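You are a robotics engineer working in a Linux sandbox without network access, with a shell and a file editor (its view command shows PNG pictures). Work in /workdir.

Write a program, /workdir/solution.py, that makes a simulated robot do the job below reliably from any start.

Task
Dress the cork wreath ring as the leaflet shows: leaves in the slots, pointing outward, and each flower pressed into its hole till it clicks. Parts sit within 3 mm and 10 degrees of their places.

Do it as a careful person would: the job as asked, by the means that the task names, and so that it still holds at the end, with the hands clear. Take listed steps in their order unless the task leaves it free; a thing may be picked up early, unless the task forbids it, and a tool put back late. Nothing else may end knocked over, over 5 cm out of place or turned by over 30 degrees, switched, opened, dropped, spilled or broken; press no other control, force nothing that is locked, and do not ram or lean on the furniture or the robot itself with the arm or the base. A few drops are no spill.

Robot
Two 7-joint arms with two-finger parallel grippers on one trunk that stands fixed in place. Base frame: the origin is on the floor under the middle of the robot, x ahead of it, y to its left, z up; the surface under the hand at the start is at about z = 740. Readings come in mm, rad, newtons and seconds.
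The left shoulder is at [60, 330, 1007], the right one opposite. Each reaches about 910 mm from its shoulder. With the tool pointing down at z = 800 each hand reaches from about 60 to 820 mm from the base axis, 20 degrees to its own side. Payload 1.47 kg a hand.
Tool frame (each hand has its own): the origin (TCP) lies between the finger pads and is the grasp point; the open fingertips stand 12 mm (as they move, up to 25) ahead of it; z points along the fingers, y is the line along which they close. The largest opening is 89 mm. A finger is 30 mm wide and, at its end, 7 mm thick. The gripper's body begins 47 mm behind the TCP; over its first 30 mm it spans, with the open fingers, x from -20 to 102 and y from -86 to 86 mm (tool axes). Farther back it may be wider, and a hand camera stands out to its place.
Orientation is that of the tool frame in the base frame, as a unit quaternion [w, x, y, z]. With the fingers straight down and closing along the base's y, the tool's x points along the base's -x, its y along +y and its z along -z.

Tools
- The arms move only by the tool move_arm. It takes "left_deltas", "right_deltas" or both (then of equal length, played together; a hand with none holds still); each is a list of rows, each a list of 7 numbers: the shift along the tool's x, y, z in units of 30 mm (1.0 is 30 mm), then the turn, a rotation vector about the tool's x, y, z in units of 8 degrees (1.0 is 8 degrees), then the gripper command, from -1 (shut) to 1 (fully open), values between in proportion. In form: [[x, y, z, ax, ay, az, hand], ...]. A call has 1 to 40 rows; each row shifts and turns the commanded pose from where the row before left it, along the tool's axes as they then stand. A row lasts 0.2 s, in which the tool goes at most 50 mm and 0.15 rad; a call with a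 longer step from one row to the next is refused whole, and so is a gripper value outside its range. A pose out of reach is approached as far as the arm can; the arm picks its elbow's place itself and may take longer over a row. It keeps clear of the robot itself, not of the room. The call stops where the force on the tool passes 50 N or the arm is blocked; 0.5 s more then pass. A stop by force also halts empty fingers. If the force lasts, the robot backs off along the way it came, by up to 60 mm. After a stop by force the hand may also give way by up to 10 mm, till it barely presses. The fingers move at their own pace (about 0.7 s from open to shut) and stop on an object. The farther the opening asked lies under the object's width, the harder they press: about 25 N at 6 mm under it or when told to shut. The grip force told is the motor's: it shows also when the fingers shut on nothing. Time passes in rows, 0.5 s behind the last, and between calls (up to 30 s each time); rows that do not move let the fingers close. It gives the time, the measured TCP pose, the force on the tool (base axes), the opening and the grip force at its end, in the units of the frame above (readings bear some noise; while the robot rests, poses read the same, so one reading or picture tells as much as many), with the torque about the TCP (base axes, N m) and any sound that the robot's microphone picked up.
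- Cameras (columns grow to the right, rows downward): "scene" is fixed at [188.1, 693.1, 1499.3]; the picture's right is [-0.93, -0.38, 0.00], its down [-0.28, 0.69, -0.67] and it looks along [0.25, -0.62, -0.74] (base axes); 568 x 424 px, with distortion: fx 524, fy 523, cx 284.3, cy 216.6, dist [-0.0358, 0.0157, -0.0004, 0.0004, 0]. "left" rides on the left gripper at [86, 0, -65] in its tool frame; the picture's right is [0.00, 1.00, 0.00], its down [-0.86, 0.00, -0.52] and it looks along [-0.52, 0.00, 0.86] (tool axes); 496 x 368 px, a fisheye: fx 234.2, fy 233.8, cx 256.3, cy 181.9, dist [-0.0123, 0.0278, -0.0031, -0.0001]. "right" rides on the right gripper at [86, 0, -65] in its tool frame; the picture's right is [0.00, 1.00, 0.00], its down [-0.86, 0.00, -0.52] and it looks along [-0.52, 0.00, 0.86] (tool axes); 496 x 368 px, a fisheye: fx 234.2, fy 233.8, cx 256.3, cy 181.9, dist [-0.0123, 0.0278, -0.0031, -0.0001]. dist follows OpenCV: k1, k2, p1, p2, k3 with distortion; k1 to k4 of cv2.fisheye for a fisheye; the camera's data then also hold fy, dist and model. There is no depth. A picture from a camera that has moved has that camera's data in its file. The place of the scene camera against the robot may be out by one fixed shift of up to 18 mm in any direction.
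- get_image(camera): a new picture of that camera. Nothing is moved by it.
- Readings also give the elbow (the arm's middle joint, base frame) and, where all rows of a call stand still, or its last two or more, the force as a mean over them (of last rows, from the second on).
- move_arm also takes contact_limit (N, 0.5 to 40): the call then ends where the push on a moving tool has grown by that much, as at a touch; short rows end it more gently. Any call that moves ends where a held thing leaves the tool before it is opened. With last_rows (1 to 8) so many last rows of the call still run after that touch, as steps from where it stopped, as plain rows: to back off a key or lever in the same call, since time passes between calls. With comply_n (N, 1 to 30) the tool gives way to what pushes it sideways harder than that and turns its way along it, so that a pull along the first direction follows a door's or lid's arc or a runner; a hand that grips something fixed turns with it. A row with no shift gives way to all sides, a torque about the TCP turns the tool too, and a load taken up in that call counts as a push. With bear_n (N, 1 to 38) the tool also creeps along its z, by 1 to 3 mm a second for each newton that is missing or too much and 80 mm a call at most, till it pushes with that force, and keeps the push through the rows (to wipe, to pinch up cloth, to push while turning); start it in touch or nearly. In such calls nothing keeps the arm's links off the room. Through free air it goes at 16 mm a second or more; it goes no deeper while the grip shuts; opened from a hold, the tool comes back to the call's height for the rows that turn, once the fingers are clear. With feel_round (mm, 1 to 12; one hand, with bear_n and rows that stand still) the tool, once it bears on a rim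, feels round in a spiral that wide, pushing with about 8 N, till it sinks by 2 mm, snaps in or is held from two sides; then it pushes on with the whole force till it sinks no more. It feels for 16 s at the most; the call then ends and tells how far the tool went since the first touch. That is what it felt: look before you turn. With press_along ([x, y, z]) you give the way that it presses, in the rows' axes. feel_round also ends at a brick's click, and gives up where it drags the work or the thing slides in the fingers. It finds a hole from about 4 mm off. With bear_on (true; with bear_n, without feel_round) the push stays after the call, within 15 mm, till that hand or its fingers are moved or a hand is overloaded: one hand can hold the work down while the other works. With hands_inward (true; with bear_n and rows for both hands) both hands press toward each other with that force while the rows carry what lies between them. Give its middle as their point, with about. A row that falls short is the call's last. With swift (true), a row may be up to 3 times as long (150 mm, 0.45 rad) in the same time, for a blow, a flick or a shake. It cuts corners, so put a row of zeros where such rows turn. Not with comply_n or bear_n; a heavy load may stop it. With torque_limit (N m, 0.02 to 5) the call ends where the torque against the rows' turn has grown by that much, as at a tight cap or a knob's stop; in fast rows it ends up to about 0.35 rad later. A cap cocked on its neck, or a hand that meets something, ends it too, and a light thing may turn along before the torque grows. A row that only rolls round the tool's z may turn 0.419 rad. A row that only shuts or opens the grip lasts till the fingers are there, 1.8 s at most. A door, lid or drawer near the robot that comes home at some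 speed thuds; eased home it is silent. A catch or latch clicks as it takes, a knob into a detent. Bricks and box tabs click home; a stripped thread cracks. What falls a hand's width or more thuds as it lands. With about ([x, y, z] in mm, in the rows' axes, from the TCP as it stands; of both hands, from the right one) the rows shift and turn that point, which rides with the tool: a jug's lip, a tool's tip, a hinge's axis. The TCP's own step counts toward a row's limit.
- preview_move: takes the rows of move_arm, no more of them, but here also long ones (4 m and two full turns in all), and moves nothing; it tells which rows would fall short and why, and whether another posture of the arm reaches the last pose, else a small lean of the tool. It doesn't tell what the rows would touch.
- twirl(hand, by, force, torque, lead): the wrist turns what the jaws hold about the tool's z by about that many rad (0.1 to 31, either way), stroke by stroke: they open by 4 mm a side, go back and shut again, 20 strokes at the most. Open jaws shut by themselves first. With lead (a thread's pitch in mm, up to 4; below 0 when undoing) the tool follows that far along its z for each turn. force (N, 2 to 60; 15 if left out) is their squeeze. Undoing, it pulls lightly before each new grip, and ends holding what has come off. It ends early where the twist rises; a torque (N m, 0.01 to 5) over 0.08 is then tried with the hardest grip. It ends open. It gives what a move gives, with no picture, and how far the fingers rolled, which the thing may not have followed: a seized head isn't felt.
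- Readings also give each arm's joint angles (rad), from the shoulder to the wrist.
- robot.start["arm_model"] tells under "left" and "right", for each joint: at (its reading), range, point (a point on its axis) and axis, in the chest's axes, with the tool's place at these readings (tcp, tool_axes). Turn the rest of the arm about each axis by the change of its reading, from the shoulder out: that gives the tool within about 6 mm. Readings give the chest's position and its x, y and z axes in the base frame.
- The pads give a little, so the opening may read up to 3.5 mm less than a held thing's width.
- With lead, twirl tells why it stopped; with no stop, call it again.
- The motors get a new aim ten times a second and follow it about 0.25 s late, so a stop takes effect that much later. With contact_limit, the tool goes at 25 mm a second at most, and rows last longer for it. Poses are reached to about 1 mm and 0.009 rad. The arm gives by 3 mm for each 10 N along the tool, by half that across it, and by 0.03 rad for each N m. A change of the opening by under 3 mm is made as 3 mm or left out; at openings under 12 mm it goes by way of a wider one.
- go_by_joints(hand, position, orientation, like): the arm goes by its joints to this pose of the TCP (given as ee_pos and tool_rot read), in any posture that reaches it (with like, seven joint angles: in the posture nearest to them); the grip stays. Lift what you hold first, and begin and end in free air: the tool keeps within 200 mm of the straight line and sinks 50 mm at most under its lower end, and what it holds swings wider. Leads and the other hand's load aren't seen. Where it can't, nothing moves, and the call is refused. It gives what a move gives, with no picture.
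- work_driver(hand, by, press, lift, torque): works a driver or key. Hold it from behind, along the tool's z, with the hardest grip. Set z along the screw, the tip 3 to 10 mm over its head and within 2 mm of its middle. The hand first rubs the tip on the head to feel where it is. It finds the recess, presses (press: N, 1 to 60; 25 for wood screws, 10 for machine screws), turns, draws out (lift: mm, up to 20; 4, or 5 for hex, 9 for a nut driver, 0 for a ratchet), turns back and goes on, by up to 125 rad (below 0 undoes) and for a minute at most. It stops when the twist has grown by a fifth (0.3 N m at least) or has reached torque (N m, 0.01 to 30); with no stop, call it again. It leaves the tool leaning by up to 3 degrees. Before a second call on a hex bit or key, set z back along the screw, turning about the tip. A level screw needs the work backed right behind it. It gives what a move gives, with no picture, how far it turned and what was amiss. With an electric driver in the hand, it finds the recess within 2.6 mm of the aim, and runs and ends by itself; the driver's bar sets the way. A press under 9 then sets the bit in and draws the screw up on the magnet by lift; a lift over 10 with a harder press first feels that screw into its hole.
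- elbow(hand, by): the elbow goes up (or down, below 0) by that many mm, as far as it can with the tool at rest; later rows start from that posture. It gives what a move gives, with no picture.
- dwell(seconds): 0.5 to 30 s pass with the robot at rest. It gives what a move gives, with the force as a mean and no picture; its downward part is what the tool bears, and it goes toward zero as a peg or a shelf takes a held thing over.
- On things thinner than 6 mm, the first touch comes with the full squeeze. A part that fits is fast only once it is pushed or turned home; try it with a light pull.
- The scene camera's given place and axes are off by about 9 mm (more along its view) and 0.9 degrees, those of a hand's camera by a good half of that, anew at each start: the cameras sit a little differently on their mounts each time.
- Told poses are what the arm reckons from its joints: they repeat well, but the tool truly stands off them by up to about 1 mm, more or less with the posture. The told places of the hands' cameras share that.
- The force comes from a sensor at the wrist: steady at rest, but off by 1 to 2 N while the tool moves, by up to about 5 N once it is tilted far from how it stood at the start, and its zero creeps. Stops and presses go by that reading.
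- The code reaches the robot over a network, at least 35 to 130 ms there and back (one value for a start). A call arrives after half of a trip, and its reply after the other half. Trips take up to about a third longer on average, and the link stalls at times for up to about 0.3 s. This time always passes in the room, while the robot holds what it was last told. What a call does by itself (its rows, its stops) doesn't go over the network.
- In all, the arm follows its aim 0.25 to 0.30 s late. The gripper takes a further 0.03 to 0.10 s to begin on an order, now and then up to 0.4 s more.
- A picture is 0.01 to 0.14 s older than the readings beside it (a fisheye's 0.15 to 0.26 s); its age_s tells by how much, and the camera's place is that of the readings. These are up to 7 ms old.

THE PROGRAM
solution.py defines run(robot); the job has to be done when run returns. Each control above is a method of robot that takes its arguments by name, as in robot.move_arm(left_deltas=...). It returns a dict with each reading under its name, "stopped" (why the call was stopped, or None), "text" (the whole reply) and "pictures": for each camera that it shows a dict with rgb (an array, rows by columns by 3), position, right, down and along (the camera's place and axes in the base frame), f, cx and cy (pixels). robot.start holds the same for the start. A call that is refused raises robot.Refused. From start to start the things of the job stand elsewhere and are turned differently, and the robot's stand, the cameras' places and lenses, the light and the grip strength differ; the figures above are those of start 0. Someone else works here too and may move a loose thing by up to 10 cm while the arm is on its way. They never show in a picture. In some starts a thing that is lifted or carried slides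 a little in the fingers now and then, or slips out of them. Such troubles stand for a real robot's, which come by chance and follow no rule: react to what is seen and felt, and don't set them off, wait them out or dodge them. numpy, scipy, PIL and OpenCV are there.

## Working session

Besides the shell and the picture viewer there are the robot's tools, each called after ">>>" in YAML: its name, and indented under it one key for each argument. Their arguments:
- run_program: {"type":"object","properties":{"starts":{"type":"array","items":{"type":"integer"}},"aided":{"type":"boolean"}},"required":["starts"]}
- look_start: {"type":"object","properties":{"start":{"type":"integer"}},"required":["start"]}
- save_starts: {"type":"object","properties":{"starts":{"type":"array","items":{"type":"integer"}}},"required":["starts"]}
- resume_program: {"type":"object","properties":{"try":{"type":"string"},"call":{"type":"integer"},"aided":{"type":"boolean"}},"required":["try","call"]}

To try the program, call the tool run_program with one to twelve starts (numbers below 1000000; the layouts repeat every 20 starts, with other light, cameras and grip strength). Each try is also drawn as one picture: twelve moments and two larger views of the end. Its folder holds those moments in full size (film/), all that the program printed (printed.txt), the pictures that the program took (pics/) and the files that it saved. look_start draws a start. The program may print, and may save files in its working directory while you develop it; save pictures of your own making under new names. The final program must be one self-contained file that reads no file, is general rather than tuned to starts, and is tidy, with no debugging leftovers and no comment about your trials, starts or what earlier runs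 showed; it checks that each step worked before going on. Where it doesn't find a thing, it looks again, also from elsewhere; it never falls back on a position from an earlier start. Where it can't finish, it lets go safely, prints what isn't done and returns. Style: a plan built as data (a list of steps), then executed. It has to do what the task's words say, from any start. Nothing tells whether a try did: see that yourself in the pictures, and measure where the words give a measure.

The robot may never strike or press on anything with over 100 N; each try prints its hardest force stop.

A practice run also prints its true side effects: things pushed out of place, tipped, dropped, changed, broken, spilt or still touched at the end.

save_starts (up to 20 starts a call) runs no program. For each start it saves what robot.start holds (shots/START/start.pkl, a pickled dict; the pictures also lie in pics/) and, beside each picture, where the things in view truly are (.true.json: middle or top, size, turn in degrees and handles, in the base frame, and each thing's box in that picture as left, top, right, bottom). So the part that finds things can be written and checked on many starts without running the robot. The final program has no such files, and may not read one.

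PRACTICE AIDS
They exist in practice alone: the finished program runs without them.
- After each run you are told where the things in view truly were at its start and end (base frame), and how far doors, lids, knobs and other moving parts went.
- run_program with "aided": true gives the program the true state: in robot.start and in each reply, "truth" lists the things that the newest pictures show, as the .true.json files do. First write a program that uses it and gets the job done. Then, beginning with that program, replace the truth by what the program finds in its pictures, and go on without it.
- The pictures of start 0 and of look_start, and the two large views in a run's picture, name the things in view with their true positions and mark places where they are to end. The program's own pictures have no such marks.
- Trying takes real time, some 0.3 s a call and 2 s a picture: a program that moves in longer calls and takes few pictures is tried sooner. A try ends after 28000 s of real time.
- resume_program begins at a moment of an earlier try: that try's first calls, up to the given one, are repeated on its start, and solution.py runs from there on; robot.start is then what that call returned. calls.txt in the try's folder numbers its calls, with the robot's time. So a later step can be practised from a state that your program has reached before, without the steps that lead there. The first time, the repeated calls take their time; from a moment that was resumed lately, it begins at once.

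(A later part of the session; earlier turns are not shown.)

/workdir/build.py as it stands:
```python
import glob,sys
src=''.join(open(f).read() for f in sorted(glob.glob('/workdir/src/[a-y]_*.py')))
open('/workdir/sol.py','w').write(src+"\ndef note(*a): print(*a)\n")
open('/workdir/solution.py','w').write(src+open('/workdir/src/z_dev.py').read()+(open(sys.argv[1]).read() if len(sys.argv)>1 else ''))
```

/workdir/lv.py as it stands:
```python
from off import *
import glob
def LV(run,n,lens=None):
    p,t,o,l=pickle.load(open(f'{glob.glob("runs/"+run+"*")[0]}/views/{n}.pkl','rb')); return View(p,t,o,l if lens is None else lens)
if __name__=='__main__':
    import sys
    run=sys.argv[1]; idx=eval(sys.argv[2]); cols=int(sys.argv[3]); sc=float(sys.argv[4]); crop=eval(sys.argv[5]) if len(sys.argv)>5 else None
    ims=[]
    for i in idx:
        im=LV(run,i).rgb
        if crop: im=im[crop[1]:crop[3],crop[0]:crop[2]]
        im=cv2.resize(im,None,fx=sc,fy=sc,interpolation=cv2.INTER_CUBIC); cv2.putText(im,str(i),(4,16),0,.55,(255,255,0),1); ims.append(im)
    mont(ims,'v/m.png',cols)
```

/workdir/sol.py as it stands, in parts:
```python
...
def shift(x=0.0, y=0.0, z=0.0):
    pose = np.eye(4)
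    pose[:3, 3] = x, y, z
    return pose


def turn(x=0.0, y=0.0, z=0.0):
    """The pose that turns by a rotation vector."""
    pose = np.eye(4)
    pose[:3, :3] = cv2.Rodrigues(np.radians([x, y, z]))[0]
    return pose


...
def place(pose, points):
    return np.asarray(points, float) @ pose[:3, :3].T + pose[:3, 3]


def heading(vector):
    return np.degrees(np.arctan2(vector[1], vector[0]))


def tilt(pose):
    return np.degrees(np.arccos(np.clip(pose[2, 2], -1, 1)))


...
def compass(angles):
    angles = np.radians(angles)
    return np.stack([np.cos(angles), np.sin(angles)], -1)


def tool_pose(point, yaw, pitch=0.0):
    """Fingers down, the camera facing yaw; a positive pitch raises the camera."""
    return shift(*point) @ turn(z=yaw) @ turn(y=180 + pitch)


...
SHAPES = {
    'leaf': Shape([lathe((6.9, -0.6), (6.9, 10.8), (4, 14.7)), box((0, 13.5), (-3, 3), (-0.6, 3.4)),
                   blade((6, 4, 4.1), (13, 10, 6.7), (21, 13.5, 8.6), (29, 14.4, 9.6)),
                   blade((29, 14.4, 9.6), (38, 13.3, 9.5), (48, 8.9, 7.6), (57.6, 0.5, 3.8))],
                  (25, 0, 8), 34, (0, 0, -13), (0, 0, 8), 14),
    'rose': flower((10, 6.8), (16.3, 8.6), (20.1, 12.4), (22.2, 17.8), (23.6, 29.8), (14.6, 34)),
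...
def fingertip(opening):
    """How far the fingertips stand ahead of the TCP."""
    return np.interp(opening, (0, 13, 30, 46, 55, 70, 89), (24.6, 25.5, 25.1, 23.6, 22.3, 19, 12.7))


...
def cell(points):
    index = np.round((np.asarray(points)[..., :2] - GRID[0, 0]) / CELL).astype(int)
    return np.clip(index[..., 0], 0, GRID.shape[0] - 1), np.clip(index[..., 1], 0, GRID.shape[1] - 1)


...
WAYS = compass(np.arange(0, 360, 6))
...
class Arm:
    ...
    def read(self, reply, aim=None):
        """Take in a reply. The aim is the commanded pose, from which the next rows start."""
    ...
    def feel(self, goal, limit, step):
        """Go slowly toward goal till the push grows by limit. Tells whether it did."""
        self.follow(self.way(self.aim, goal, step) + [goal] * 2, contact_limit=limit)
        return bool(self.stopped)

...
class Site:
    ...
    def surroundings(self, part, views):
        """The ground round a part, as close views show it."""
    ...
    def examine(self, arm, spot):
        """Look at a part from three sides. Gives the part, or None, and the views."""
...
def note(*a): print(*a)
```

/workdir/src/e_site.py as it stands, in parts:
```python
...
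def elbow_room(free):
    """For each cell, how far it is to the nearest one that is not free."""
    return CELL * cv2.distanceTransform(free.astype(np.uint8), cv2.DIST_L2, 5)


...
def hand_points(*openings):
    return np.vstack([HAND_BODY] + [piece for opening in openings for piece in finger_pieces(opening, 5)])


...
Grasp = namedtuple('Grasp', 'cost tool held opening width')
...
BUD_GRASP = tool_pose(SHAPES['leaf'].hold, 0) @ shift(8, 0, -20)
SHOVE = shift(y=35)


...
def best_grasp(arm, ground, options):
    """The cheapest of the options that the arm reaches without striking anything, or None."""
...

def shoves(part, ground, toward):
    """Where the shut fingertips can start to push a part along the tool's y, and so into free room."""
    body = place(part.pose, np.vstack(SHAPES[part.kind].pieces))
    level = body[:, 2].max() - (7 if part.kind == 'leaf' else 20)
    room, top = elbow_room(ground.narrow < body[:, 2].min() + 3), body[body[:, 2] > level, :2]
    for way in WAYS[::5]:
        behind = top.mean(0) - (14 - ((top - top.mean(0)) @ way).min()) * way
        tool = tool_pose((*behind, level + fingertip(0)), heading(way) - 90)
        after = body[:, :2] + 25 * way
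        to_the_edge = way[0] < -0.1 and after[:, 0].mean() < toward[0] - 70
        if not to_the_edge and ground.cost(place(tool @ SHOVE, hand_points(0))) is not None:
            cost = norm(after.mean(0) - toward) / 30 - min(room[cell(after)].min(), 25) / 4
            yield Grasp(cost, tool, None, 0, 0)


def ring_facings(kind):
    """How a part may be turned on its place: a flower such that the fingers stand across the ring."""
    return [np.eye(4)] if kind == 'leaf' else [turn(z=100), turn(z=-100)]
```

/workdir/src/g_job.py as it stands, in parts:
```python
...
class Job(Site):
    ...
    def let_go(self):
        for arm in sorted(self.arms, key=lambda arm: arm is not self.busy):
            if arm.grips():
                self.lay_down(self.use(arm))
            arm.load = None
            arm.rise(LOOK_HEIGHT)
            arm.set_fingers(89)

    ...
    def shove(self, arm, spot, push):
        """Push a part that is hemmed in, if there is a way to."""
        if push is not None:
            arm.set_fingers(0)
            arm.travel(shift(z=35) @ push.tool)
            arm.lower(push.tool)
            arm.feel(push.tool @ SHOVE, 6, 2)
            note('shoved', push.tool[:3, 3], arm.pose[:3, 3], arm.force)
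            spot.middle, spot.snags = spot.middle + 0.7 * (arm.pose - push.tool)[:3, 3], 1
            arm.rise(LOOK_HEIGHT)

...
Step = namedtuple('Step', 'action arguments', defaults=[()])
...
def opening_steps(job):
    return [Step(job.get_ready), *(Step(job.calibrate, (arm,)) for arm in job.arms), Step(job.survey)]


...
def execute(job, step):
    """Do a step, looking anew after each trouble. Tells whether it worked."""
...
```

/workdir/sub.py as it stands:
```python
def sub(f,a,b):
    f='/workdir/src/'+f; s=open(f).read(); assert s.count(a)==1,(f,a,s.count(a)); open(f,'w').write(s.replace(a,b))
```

```bash
cd /workdir; cat > e.py <<'E'
from sub import sub
s=open('src/e_site.py').read()
a=s.index("def shoves(")
b=s.index("def ring_facings")
s=s[:a]+'''def shoves(part, ground, toward):
    """Where the shut fingertips can start to push a part into free room; held is the push.

    A hand that leans over the part also gets behind one that lies close to the robot.
    """
    body = place(part.pose, np.vstack(SHAPES[part.kind].pieces))
    level = body[:, 2].max() - (7 if part.kind == 'leaf' else 20)
    room, top = elbow_room(ground.narrow < body[:, 2].min() + 3), body[body[:, 2] > level, :2]
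    for way, lean in product(WAYS[::5], (0, 22)):
        behind = top.mean(0) - (14 + lean / 2 - ((top - top.mean(0)) @ way).min()) * way
        tool = shift(*behind, level) @ turn(*lean * compass(heading(way) + 90))
        tool, push = tool @ tool_pose((0, 0, fingertip(0)), heading(way) - 90), shift(*(35 + lean / 2) * way)
        after = body[:, :2] + 25 * way
        to_the_edge = way[0] < -0.1 and after[:, 0].mean() < toward[0] - 70
        if not to_the_edge and ground.cost(place(push @ tool, hand_points(0))) is not None:
            cost = norm(after.mean(0) - toward) / 30 - min(room[cell(after)].min(), 25) / 4 + lean / 20
            yield Grasp(cost, tool, push, 0, 0)


'''+s[b:]
s=s.replace("SHOVE = shift(y=35)\n","")
open('src/e_site.py','w').write(s)
sub('g_job.py','arm.feel(push.tool @ SHOVE, 6, 2)','arm.feel(push.held @ push.tool, 6, 2)')
E
python3 e.py; cat > tail7.py <<'E'

def run(robot):
    job=Job(robot)
    for s in opening_steps(job): execute(job,s)
    for kind,arm in (('leaf',job.arms[0]),('rose',job.arms[1])):
        spot=min((s for s in job.loose if (s.kind=='leaf')==(kind=='leaf')),key=lambda s:norm((s.middle-arm.shoulder)[:2]))
        for k in range(3):
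            try:
                part,views=job.examine(arm,spot)
                if part is None: note('none'); break
                spot.middle=place(part.pose,SHAPES[spot.kind].middle); ground=job.surroundings(part,views)
                note('AT',spot.kind,spot.middle,tilt(part.pose),norm((spot.middle-arm.shoulder)[:2]))
                if k==2: break
                push=best_grasp(arm,ground,[g for g in shoves(part,ground,job.ring[:2,3]) if tilt(g.tool)<170])
                note('push',push and push.held[:2,3])
                job.shove(arm,spot,push)
            except Trouble as e: note('TROUBLE',e); job.let_go()
    execute(job,Step(job.stand_clear))
E
python3 build.py tail7.py; (timeout 500 python3 t59.py 0 40 > o0.txt 2>&1 &); timeout 500 python3 t59.py 1 40 > o1.txt 2>&1; sleep 20; cat o0.txt o1.txt | cut -c1-200
```

```text
0 leaf [248. 420.] 172 -26 ['SHOVE', 'noview'] wall -700.0
2 leaf [756. 554.] 18 -84 ['SHOVE', 'noview'] wall -552.5
10 leaf [450. 357.] 90 169 ['SHOVE', 'nograsp'] wall -650.0
12 leaf [763. 336.] 90 -52 ['SHOVE', 'noview'] wall -705.0
14 leaf [274. 380.] 172 159 ['nograsp', 'SHOVE'] wall -550.0
16 leaf [402. 421.] 90 -31 ['SHOVE', 'nograsp'] wall -700.0
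18 leaf [706. 285.] 90 -9 ['SHOVE', 'noview'] wall -600.0
Counter({('place',): 238, ('pass',): 85, ('carry',): 69, ('SHOVE', 'noview'): 4, ('SHOVE', 'nograsp'): 2, ('SHOVE', 'pass'): 1, ('nograsp', 'SHOVE'): 1})
1 leaf [232. 388.] 18 176 ['nograsp', 'noview'] wall -650.0
3 leaf [282. 397.] 18 65 ['SHOVE', 'nograsp'] wall -702.5
5 leaf [261. 379.] 172 -43 ['SHOVE', 'noview'] wall -647.5
9 leaf [594. 531.] 172 -80 ['SHOVE', 'noview'] wall -600.0
9 poppy [ 542. -458.] 54 21 ['SHOVE', 'noview'] wall -600.0
13 leaf [503. 118.] 90 131 ['SHOVE', 'SHOVE'] wall -702.5
19 leaf [259. 456.] 90 -166 ['SHOVE', 'noview'] wall -655.0
19 leaf [271. 423.] 90 -124 ['SHOVE', 'noview'] wall -655.0
Counter({('place',): 219, ('pass',): 91, ('carry',): 81, ('SHOVE', 'noview'): 5, ('nograsp', 'noview'): 1, ('SHOVE', 'nograsp'): 1, ('SHOVE', 'pass'): 1, ('SHOVE', 'SHOVE'): 1})
```

>>> run_program:
  starts: [3,19,1,0]
  aided: true

```text
start 3: the program ran to its end; ended at 232 s after 153 calls; force stops 0; side effects: none; picture: runs/031_start3/film.png
truly, at the start (base frame, mm): cork wreath ring middle [456.0, -20.0, 757.0], turned 24.0 degrees; leaf pick middle [365.0, 350.0, 759.0], turned -90.0 degrees; leaf pick middle [365.0, 243.0, 759.0], turned -90.0 degrees; leaf pick middle [425.0, 389.0, 759.0], turned -48.0 degrees; leaf pick middle [298.0, 330.0, 747.0], turned -128.0 degrees; leaf pick middle [485.0, 350.0, 759.0], turned -90.0 degrees; leaf pick middle [485.0, 243.0, 759.0], turned -90.0 degrees; leaf pick middle [574.0, 315.0, 754.0], turned 154.0 degrees; leaf pick middle [545.0, 243.0, 759.0], turned -90.0 degrees; paper rose middle [311.0, -491.0, 765.0], turned -87.0 degrees; paper poppy middle [583.0, -359.0, 756.0], turned 29.0 degrees; paper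 dahlia middle [321.0, -405.0, 756.0], turned -117.0 degrees; paper poppy middle [455.0, -425.0, 769.0], turned 30.0 degrees; paper rose middle [380.0, -275.0, 769.0], turned 70.0 degrees; paper dahlia middle [402.0, -509.0, 765.0], turned -103.0 degrees; paper poppy middle [530.0, -425.0, 769.0], turned 150.0 degrees
truly, at the end (base frame, mm): cork wreath ring middle [456.0, -20.0, 757.0], turned 24.0 degrees; leaf pick middle [365.0, 350.0, 759.0], turned -90.0 degrees; leaf pick middle [365.0, 243.0, 759.0], turned -90.0 degrees; leaf pick middle [425.0, 389.0, 759.0], turned -48.0 degrees; leaf pick middle [288.0, 338.0, 753.0], turned -119.0 degrees; leaf pick middle [485.0, 350.0, 759.0], turned -90.0 degrees; leaf pick middle [485.0, 243.0, 759.0], turned -90.0 degrees; leaf pick middle [574.0, 315.0, 754.0], turned 154.0 degrees; leaf pick middle [545.0, 243.0, 759.0], turned -90.0 degrees; paper rose middle [311.0, -491.0, 765.0], turned -87.0 degrees; paper poppy middle [616.0, -354.0, 756.0], turned -17.0 degrees; paper dahlia middle [321.0, -405.0, 756.0], turned -117.0 degrees; paper poppy middle [476.0, -417.0, 769.0], turned 22.0 degrees; paper rose middle [423.0, -259.0, 769.0], turned 62.0 degrees; paper dahlia middle [402.0, -509.0, 765.0], turned -103.0 degrees; paper poppy middle [550.0, -427.0, 769.0], turned 142.0 degrees

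start 19: the program ran to its end; ended at 222 s after 153 calls; force stops 0; side effects: none; picture: runs/031_start19/film.png
truly, at the start (base frame, mm): cork wreath ring middle [454.0, 4.0, 757.0], turned 148.0 degrees; leaf pick middle [365.0, 400.0, 759.0], turned -90.0 degrees; leaf pick middle [291.0, 261.0, 751.0], turned -86.0 degrees; leaf pick middle [343.0, 475.0, 747.0], turned -45.0 degrees; leaf pick middle [425.0, 293.0, 759.0], turned -90.0 degrees; leaf pick middle [485.0, 400.0, 759.0], turned -90.0 degrees; leaf pick middle [485.0, 293.0, 759.0], turned -90.0 degrees; leaf pick middle [648.0, 415.0, 751.0], turned -28.0 degrees; leaf pick middle [545.0, 293.0, 759.0], turned -90.0 degrees; paper rose middle [305.0, -368.0, 765.0], turned 63.0 degrees; paper poppy middle [392.0, -462.0, 765.0], turned 44.0 degrees; paper dahlia middle [380.0, -300.0, 769.0], turned -10.0 degrees; paper poppy middle [455.0, -375.0, 769.0], turned 30.0 degrees; paper rose middle [380.0, -225.0, 769.0], turned 70.0 degrees; paper dahlia middle [306.0, -236.0, 765.0], turned 66.0 degrees; paper poppy middle [537.0, -424.0, 765.0], turned -53.0 degrees
truly, at the end (base frame, mm): cork wreath ring middle [454.0, 4.0, 757.0], turned 148.0 degrees; leaf pick middle [365.0, 400.0, 759.0], turned -90.0 degrees; leaf pick middle [303.0, 210.0, 751.0], turned -95.0 degrees; leaf pick middle [343.0, 475.0, 747.0], turned -45.0 degrees; leaf pick middle [425.0, 293.0, 759.0], turned -90.0 degrees; leaf pick middle [485.0, 400.0, 759.0], turned -90.0 degrees; leaf pick middle [485.0, 293.0, 759.0], turned -90.0 degrees; leaf pick middle [648.0, 415.0, 751.0], turned -28.0 degrees; leaf pick middle [545.0, 293.0, 759.0], turned -90.0 degrees; paper rose middle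 [306.0, -411.0, 762.0], turned 1.0 degrees; paper poppy middle [392.0, -462.0, 765.0], turned 44.0 degrees; paper dahlia middle [380.0, -300.0, 769.0], turned -10.0 degrees; paper poppy middle [455.0, -375.0, 769.0], turned 30.0 degrees; paper rose middle [380.0, -225.0, 769.0], turned 70.0 degrees; paper dahlia middle [306.0, -236.0, 765.0], turned 66.0 degrees; paper poppy middle [537.0, -424.0, 765.0], turned -53.0 degrees

start 1: the program ran to its end; ended at 231 s after 153 calls; force stops 0; side effects: none; picture: runs/031_start1/film.png
truly, at the start (base frame, mm): cork wreath ring middle [413.0, 34.0, 757.0], turned -97.0 degrees; leaf pick middle [296.0, 386.0, 759.0], turned 25.0 degrees; leaf pick middle [309.0, 282.0, 759.0], turned -92.0 degrees; leaf pick middle [264.0, 482.0, 747.0], turned 159.0 degrees; leaf pick middle [553.0, 467.0, 747.0], turned 7.0 degrees; leaf pick middle [433.0, 384.0, 759.0], turned -92.0 degrees; leaf pick middle [429.0, 277.0, 759.0], turned -92.0 degrees; leaf pick middle [493.0, 382.0, 759.0], turned -92.0 degrees; leaf pick middle [489.0, 275.0, 759.0], turned -92.0 degrees; paper rose middle [286.0, -466.0, 765.0], turned 82.0 degrees; paper poppy middle [496.0, -198.0, 769.0], turned -42.0 degrees; paper dahlia middle [385.0, -446.0, 765.0], turned -87.0 degrees; paper poppy middle [441.0, -357.0, 769.0], turned 38.0 degrees; paper rose middle [292.0, -373.0, 762.0], turned 97.0 degrees; paper dahlia middle [432.0, -282.0, 769.0], turned 118.0 degrees; paper poppy middle [476.0, -443.0, 765.0], turned -75.0 degrees
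truly, at the end (base frame, mm): cork wreath ring middle [413.0, 34.0, 757.0], turned -97.0 degrees; leaf pick middle [298.0, 385.0, 759.0], turned 29.0 degrees; leaf pick middle [312.0, 281.0, 759.0], turned -92.0 degrees; leaf pick middle [264.0, 482.0, 747.0], turned 159.0 degrees; leaf pick middle [553.0, 467.0, 747.0], turned 7.0 degrees; leaf pick middle [436.0, 383.0, 759.0], turned -92.0 degrees; leaf pick middle [432.0, 276.0, 759.0], turned -92.0 degrees; leaf pick middle [496.0, 381.0, 759.0], turned -92.0 degrees; leaf pick middle [492.0, 274.0, 759.0], turned -92.0 degrees; paper rose middle [286.0, -466.0, 765.0], turned 82.0 degrees; paper poppy middle [498.0, -197.0, 769.0], turned -42.0 degrees; paper dahlia middle [385.0, -446.0, 765.0], turned -87.0 degrees; paper poppy middle [446.0, -356.0, 769.0], turned 38.0 degrees; paper rose middle [317.0, -388.0, 756.0], turned 121.0 degrees; paper dahlia middle [435.0, -282.0, 769.0], turned 118.0 degrees; paper poppy middle [476.0, -443.0, 765.0], turned -75.0 degrees

start 0: the program ran to its end; ended at 224 s after 153 calls; force stops 0; side effects: none; picture: runs/031_start0/film.png
truly, at the start (base frame, mm): cork wreath ring middle [405.0, -29.0, 757.0], turned -19.0 degrees; leaf pick middle [315.0, 350.0, 759.0], turned -90.0 degrees; leaf pick middle [293.0, 219.0, 759.0], turned -46.0 degrees; leaf pick middle [517.0, 406.0, 754.0], turned -70.0 degrees; leaf pick middle [375.0, 243.0, 759.0], turned -90.0 degrees; leaf pick middle [435.0, 350.0, 759.0], turned -90.0 degrees; leaf pick middle [435.0, 243.0, 759.0], turned -90.0 degrees; leaf pick middle [568.0, 266.0, 751.0], turned -89.0 degrees; leaf pick middle [510.0, 233.0, 759.0], turned -177.0 degrees; paper rose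 middle [276.0, -360.0, 765.0], turned 29.0 degrees; paper poppy middle [538.0, -252.0, 756.0], turned 81.0 degrees; paper dahlia middle [387.0, -512.0, 765.0], turned 149.0 degrees; paper poppy middle [273.0, -518.0, 765.0], turned -143.0 degrees; paper rose middle [273.0, -258.0, 756.0], turned -140.0 degrees; paper dahlia middle [405.0, -350.0, 769.0], turned 110.0 degrees; paper poppy middle [480.0, -425.0, 769.0], turned 150.0 degrees
truly, at the end (base frame, mm): cork wreath ring middle [405.0, -29.0, 757.0], turned -19.0 degrees; leaf pick middle [317.0, 348.0, 759.0], turned -90.0 degrees; leaf pick middle [294.0, 218.0, 759.0], turned -46.0 degrees; leaf pick middle [517.0, 406.0, 754.0], turned -69.0 degrees; leaf pick middle [376.0, 242.0, 759.0], turned -90.0 degrees; leaf pick middle [436.0, 349.0, 759.0], turned -90.0 degrees; leaf pick middle [436.0, 242.0, 759.0], turned -90.0 degrees; leaf pick middle [568.0, 266.0, 751.0], turned -89.0 degrees; leaf pick middle [511.0, 232.0, 759.0], turned -177.0 degrees; paper rose middle [305.0, -336.0, 756.0], turned 31.0 degrees; paper poppy middle [569.0, -252.0, 756.0], turned 88.0 degrees; paper dahlia middle [387.0, -512.0, 765.0], turned 149.0 degrees; paper poppy middle [273.0, -518.0, 765.0], turned -143.0 degrees; paper rose middle [273.0, -258.0, 756.0], turned -140.0 degrees; paper dahlia middle [432.0, -346.0, 769.0], turned 107.0 degrees; paper poppy middle [502.0, -424.0, 769.0], turned 147.0 degrees
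```

```bash
cd /workdir; grep -h -E "AT |push|shoved|TROUBLE|none" runs/031_start{3,19,1,0}/log.txt | cut -c1-150; grep -n -A22 "^def shoves" src/e_site.py
```

```text
111s p22 AT leaf [297.1 330.3 753.2] 18.62 237.34
111s p22 push [0.0 46.0]
129s p22 shoved [311.3 325.7 784.6] [311.7 372.5 784.0] [-0.1 -0.3 -0.1]
139s p25 AT leaf [282.6 344.6 751.2] 90.77 223.28
139s p25 push [23.0 -39.8]
154s p25 shoved [268.6 359.6 783.0] [291.2 320.7 784.8] [0.0 -0.4 0.3]
163s p28 AT leaf [281.4 343.6 753.2] 88.24 222.02
176s p31 AT rose [310.4 -319.4 776.0] 0.04 250.56
176s p31 push [46.0 0.0]
190s p31 shoved [271.0 -319.4 791.8] [315.8 -319.4 791.1] [-1.9 -0.6 1.0]
200s p34 AT rose [330.9 -292.6 760.8] 54.17 273.39
200s p34 push [39.8 23.0]
213s p34 shoved [300.6 -313.3 787.8] [334.9 -293.5 787.4] [-0.1 0.3 0.3]
223s p37 AT rose [361.7 -277.2 761.5] 54.19 306.23
107s p22 AT leaf [292.1 263.6 742.7] 172.26 241.54
107s p22 push [23.0 -39.8]
124s p22 shoved [278.2 306.2 771.3] [300.9 266.5 770.9] [0.0 0.2 0.1]
134s p25 AT leaf [303.6 226.7 742.0] 172.66 264.73
134s p25 push [-0.0 -46.0]
146s p25 shoved [305.5 272.9 770.4] [305.6 253.8 770.9] [0.1 0.3 0.2]
156s p28 AT leaf [303.2 213.1 742.2] 173.11 269.91
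168s p31 AT rose [304.8 -367.4 775.6] 0.03 247.40
168s p31 push [-0.0 -46.0]
182s p31 shoved [304.8 -328.3 791.4] [305.2 -374.1 791.1] [0.3 -0.2 0.5]
193s p34 AT rose [298.8 -411.0 761.6] 87.94 252.00
193s p34 push [23.0 -39.8]
203s p34 shoved [284.4 -379.5 788.3] [294.3 -395.6 789.2] [0.2 0.3 0.5]
214s p37 AT rose [305.6 -422.1 760.7] 88.19 262.11
114s p22 AT leaf [295.6 387.3 765.5] 0.77 242.66
114s p22 push [39.8 -23.0]
127s p22 shoved [256.9 394.2 787.8] [266.7 388.2 788.1] [0.1 -0.4 0.0]
138s p25 AT leaf [295.6 385.2 765.9] 1.32 242.16
138s p25 push [39.8 -23.0]
148s p25 shoved [257.3 391.4 788.1] [267.0 386.4 788.4] [0.0 -0.6 0.0]
162s p28 AT leaf [297.0 384.7 765.9] 1.13 243.35
175s p31 AT rose [280.6 -373.3 761.7] 88.07 224.89
175s p31 push [23.0 -39.8]
188s p31 shoved [264.6 -335.8 788.4] [276.6 -356.2 789.6] [0.1 0.3 0.3]
200s p34 AT rose [286.3 -385.7 761.5] 87.90 233.11
200s p34 push [46.0 0.0]
213s p34 shoved [257.0 -385.4 788.2] [289.1 -385.5 788.3] [-0.3 0.5 1.0]
223s p37 AT rose [307.3 -387.1 762.1] 53.91 253.89
109s p22 AT leaf [313.7 351.2 765.8] 1.26 254.68
109s p22 push [39.8 -23.0]
122s p22 shoved [290.6 381.8 788.2] [301.6 375.3 788.9] [0.0 0.0 -0.7]
133s p25 AT leaf [316.3 348.6 765.9] 0.35 257.08
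133s p25 push [39.8 -23.0]
144s p25 shoved [293.8 379.6 788.5] [303.3 374.4 789.5] [-1.3 0.5 0.5]
155s p28 AT leaf [316.7 348.3 766.5] 0.52 257.50
170s p31 AT rose [275.8 -359.6 775.3] 0.07 217.68
170s p31 push [46.0 0.0]
182s p31 shoved [236.4 -359.6 791.1] [249.9 -359.6 791.3] [-0.4 0.2 0.2]
193s p34 AT rose [270.6 -335.7 760.6] 53.89 210.58
193s p34 push [46.0 0.0]
206s p34 shoved [232.3 -340.1 787.6] [272.8 -340.2 789.3] [-0.2 0.2 0.5]
217s p37 AT rose [299.7 -329.3 760.8] 53.90 239.59
152:def shoves(part, ground, toward):
153-    """Where the shut fingertips can start to push a part into free room; held is the push.
154-
155-    A hand that leans over the part also gets behind one that lies close to the robot.
156-    """
157-    body = place(part.pose, np.vstack(SHAPES[part.kind].pieces))
158-    level = body[:, 2].max() - (7 if part.kind == 'leaf' else 20)
159-    room, top = elbow_room(ground.narrow < body[:, 2].min() + 3), body[body[:, 2] > level, :2]
160-    for way, lean in product(WAYS[::5], (0, 22)):
161-        behind = top.mean(0) - (14 + lean / 2 - ((top - top.mean(0)) @ way).min()) * way
162-        tool = shift(*behind, level) @ turn(*lean * compass(heading(way) + 90))
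163-        tool, push = tool @ tool_pose((0, 0, fingertip(0)), heading(way) - 90), shift(*(35 + lean / 2) * way)
164-        after = body[:, :2] + 25 * way
165-        to_the_edge = way[0] < -0.1 and after[:, 0].mean() < toward[0] - 70
166-        if not to_the_edge and ground.cost(place(push @ tool, hand_points(0))) is not None:
167-            cost = norm(after.mean(0) - toward) / 30 - min(room[cell(after)].min(), 25) / 4 + lean / 20
168-            yield Grasp(cost, tool, push, 0, 0)
169-
170-
171-def ring_facings(kind):
172-    """How a part may be turned on its place: a flower such that the fingers stand across the ring."""
173-    return [np.eye(4)] if kind == 'leaf' else [turn(z=100), turn(z=-100)]
```

```bash
cd /workdir; cat > e.py <<'E'
from sub import sub
sub('e_site.py','''    body = place(part.pose, np.vstack(SHAPES[part.kind].pieces))
    level = body[:, 2].max() - (7 if part.kind == 'leaf' else 20)
    room, top = elbow_room(ground.narrow < body[:, 2].min() + 3), body[body[:, 2] > level, :2]
''','''    body, peg = place(part.pose, np.vstack(SHAPES[part.kind].pieces)), place(part.pose, SHAPES[part.kind].peg)
    level = body[:, 2].max() - (7 if part.kind == 'leaf' else 20)
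    room, top = elbow_room(ground.narrow < min(body[:, 2].min(), peg[2]) + 6), body[body[:, 2] > level, :2]
''')
sub('e_site.py','''        to_the_edge = way[0] < -0.1 and after[:, 0].mean() < toward[0] - 70
        if not to_the_edge and ground.cost(place(push @ tool, hand_points(0))) is not None:
''','''        to_the_edge = way[0] < -0.1 and after[:, 0].mean() < toward[0] - 70
        blocked = (room[cell(after)] == 0).mean() > 0.1
        if not (to_the_edge or blocked) and ground.cost(place(push @ tool, hand_points(0))) is not None:
''')
E
python3 e.py; python3 build.py; (timeout 500 python3 t59.py 0 40 > o0.txt 2>&1 &); timeout 500 python3 t59.py 1 40 > o1.txt 2>&1; sleep 20; cat o0.txt o1.txt | cut -c1-170
```

```text
0 leaf [248. 420.] 172 -26 ['SHOVE', 'noview'] wall -700.0
2 leaf [756. 554.] 18 -84 ['SHOVE', 'noview'] wall -552.5
10 leaf [450. 357.] 90 169 ['SHOVE', 'nograsp'] wall -650.0
12 leaf [763. 336.] 90 -52 ['SHOVE', 'noview'] wall -705.0
14 leaf [274. 380.] 172 159 ['nograsp', 'SHOVE'] wall -550.0
16 leaf [402. 421.] 90 -31 ['SHOVE', 'nograsp'] wall -700.0
18 leaf [706. 285.] 90 -9 ['SHOVE', 'noview'] wall -600.0
Counter({('place',): 238, ('pass',): 85, ('carry',): 69, ('SHOVE', 'noview'): 4, ('SHOVE', 'nograsp'): 2, ('SHOVE', 'pass'): 1, ('nograsp', 'SHOVE'): 1})
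1 leaf [232. 388.] 18 176 ['nograsp', 'noview'] wall -650.0
3 leaf [282. 397.] 18 65 ['SHOVE', 'nograsp'] wall -702.5
5 leaf [261. 379.] 172 -43 ['SHOVE', 'noview'] wall -647.5
9 leaf [594. 531.] 172 -80 ['SHOVE', 'noview'] wall -600.0
9 poppy [ 542. -458.] 54 21 ['SHOVE', 'noview'] wall -600.0
13 leaf [503. 118.] 90 131 ['SHOVE', 'SHOVE'] wall -702.5
19 leaf [259. 456.] 90 -166 ['SHOVE', 'noview'] wall -655.0
19 leaf [271. 423.] 90 -124 ['SHOVE', 'noview'] wall -655.0
Counter({('place',): 219, ('pass',): 91, ('carry',): 81, ('SHOVE', 'noview'): 5, ('nograsp', 'noview'): 1, ('SHOVE', 'nograsp'): 1, ('nograsp', 'pass'): 1, ('SHOVE', 'SHO
```

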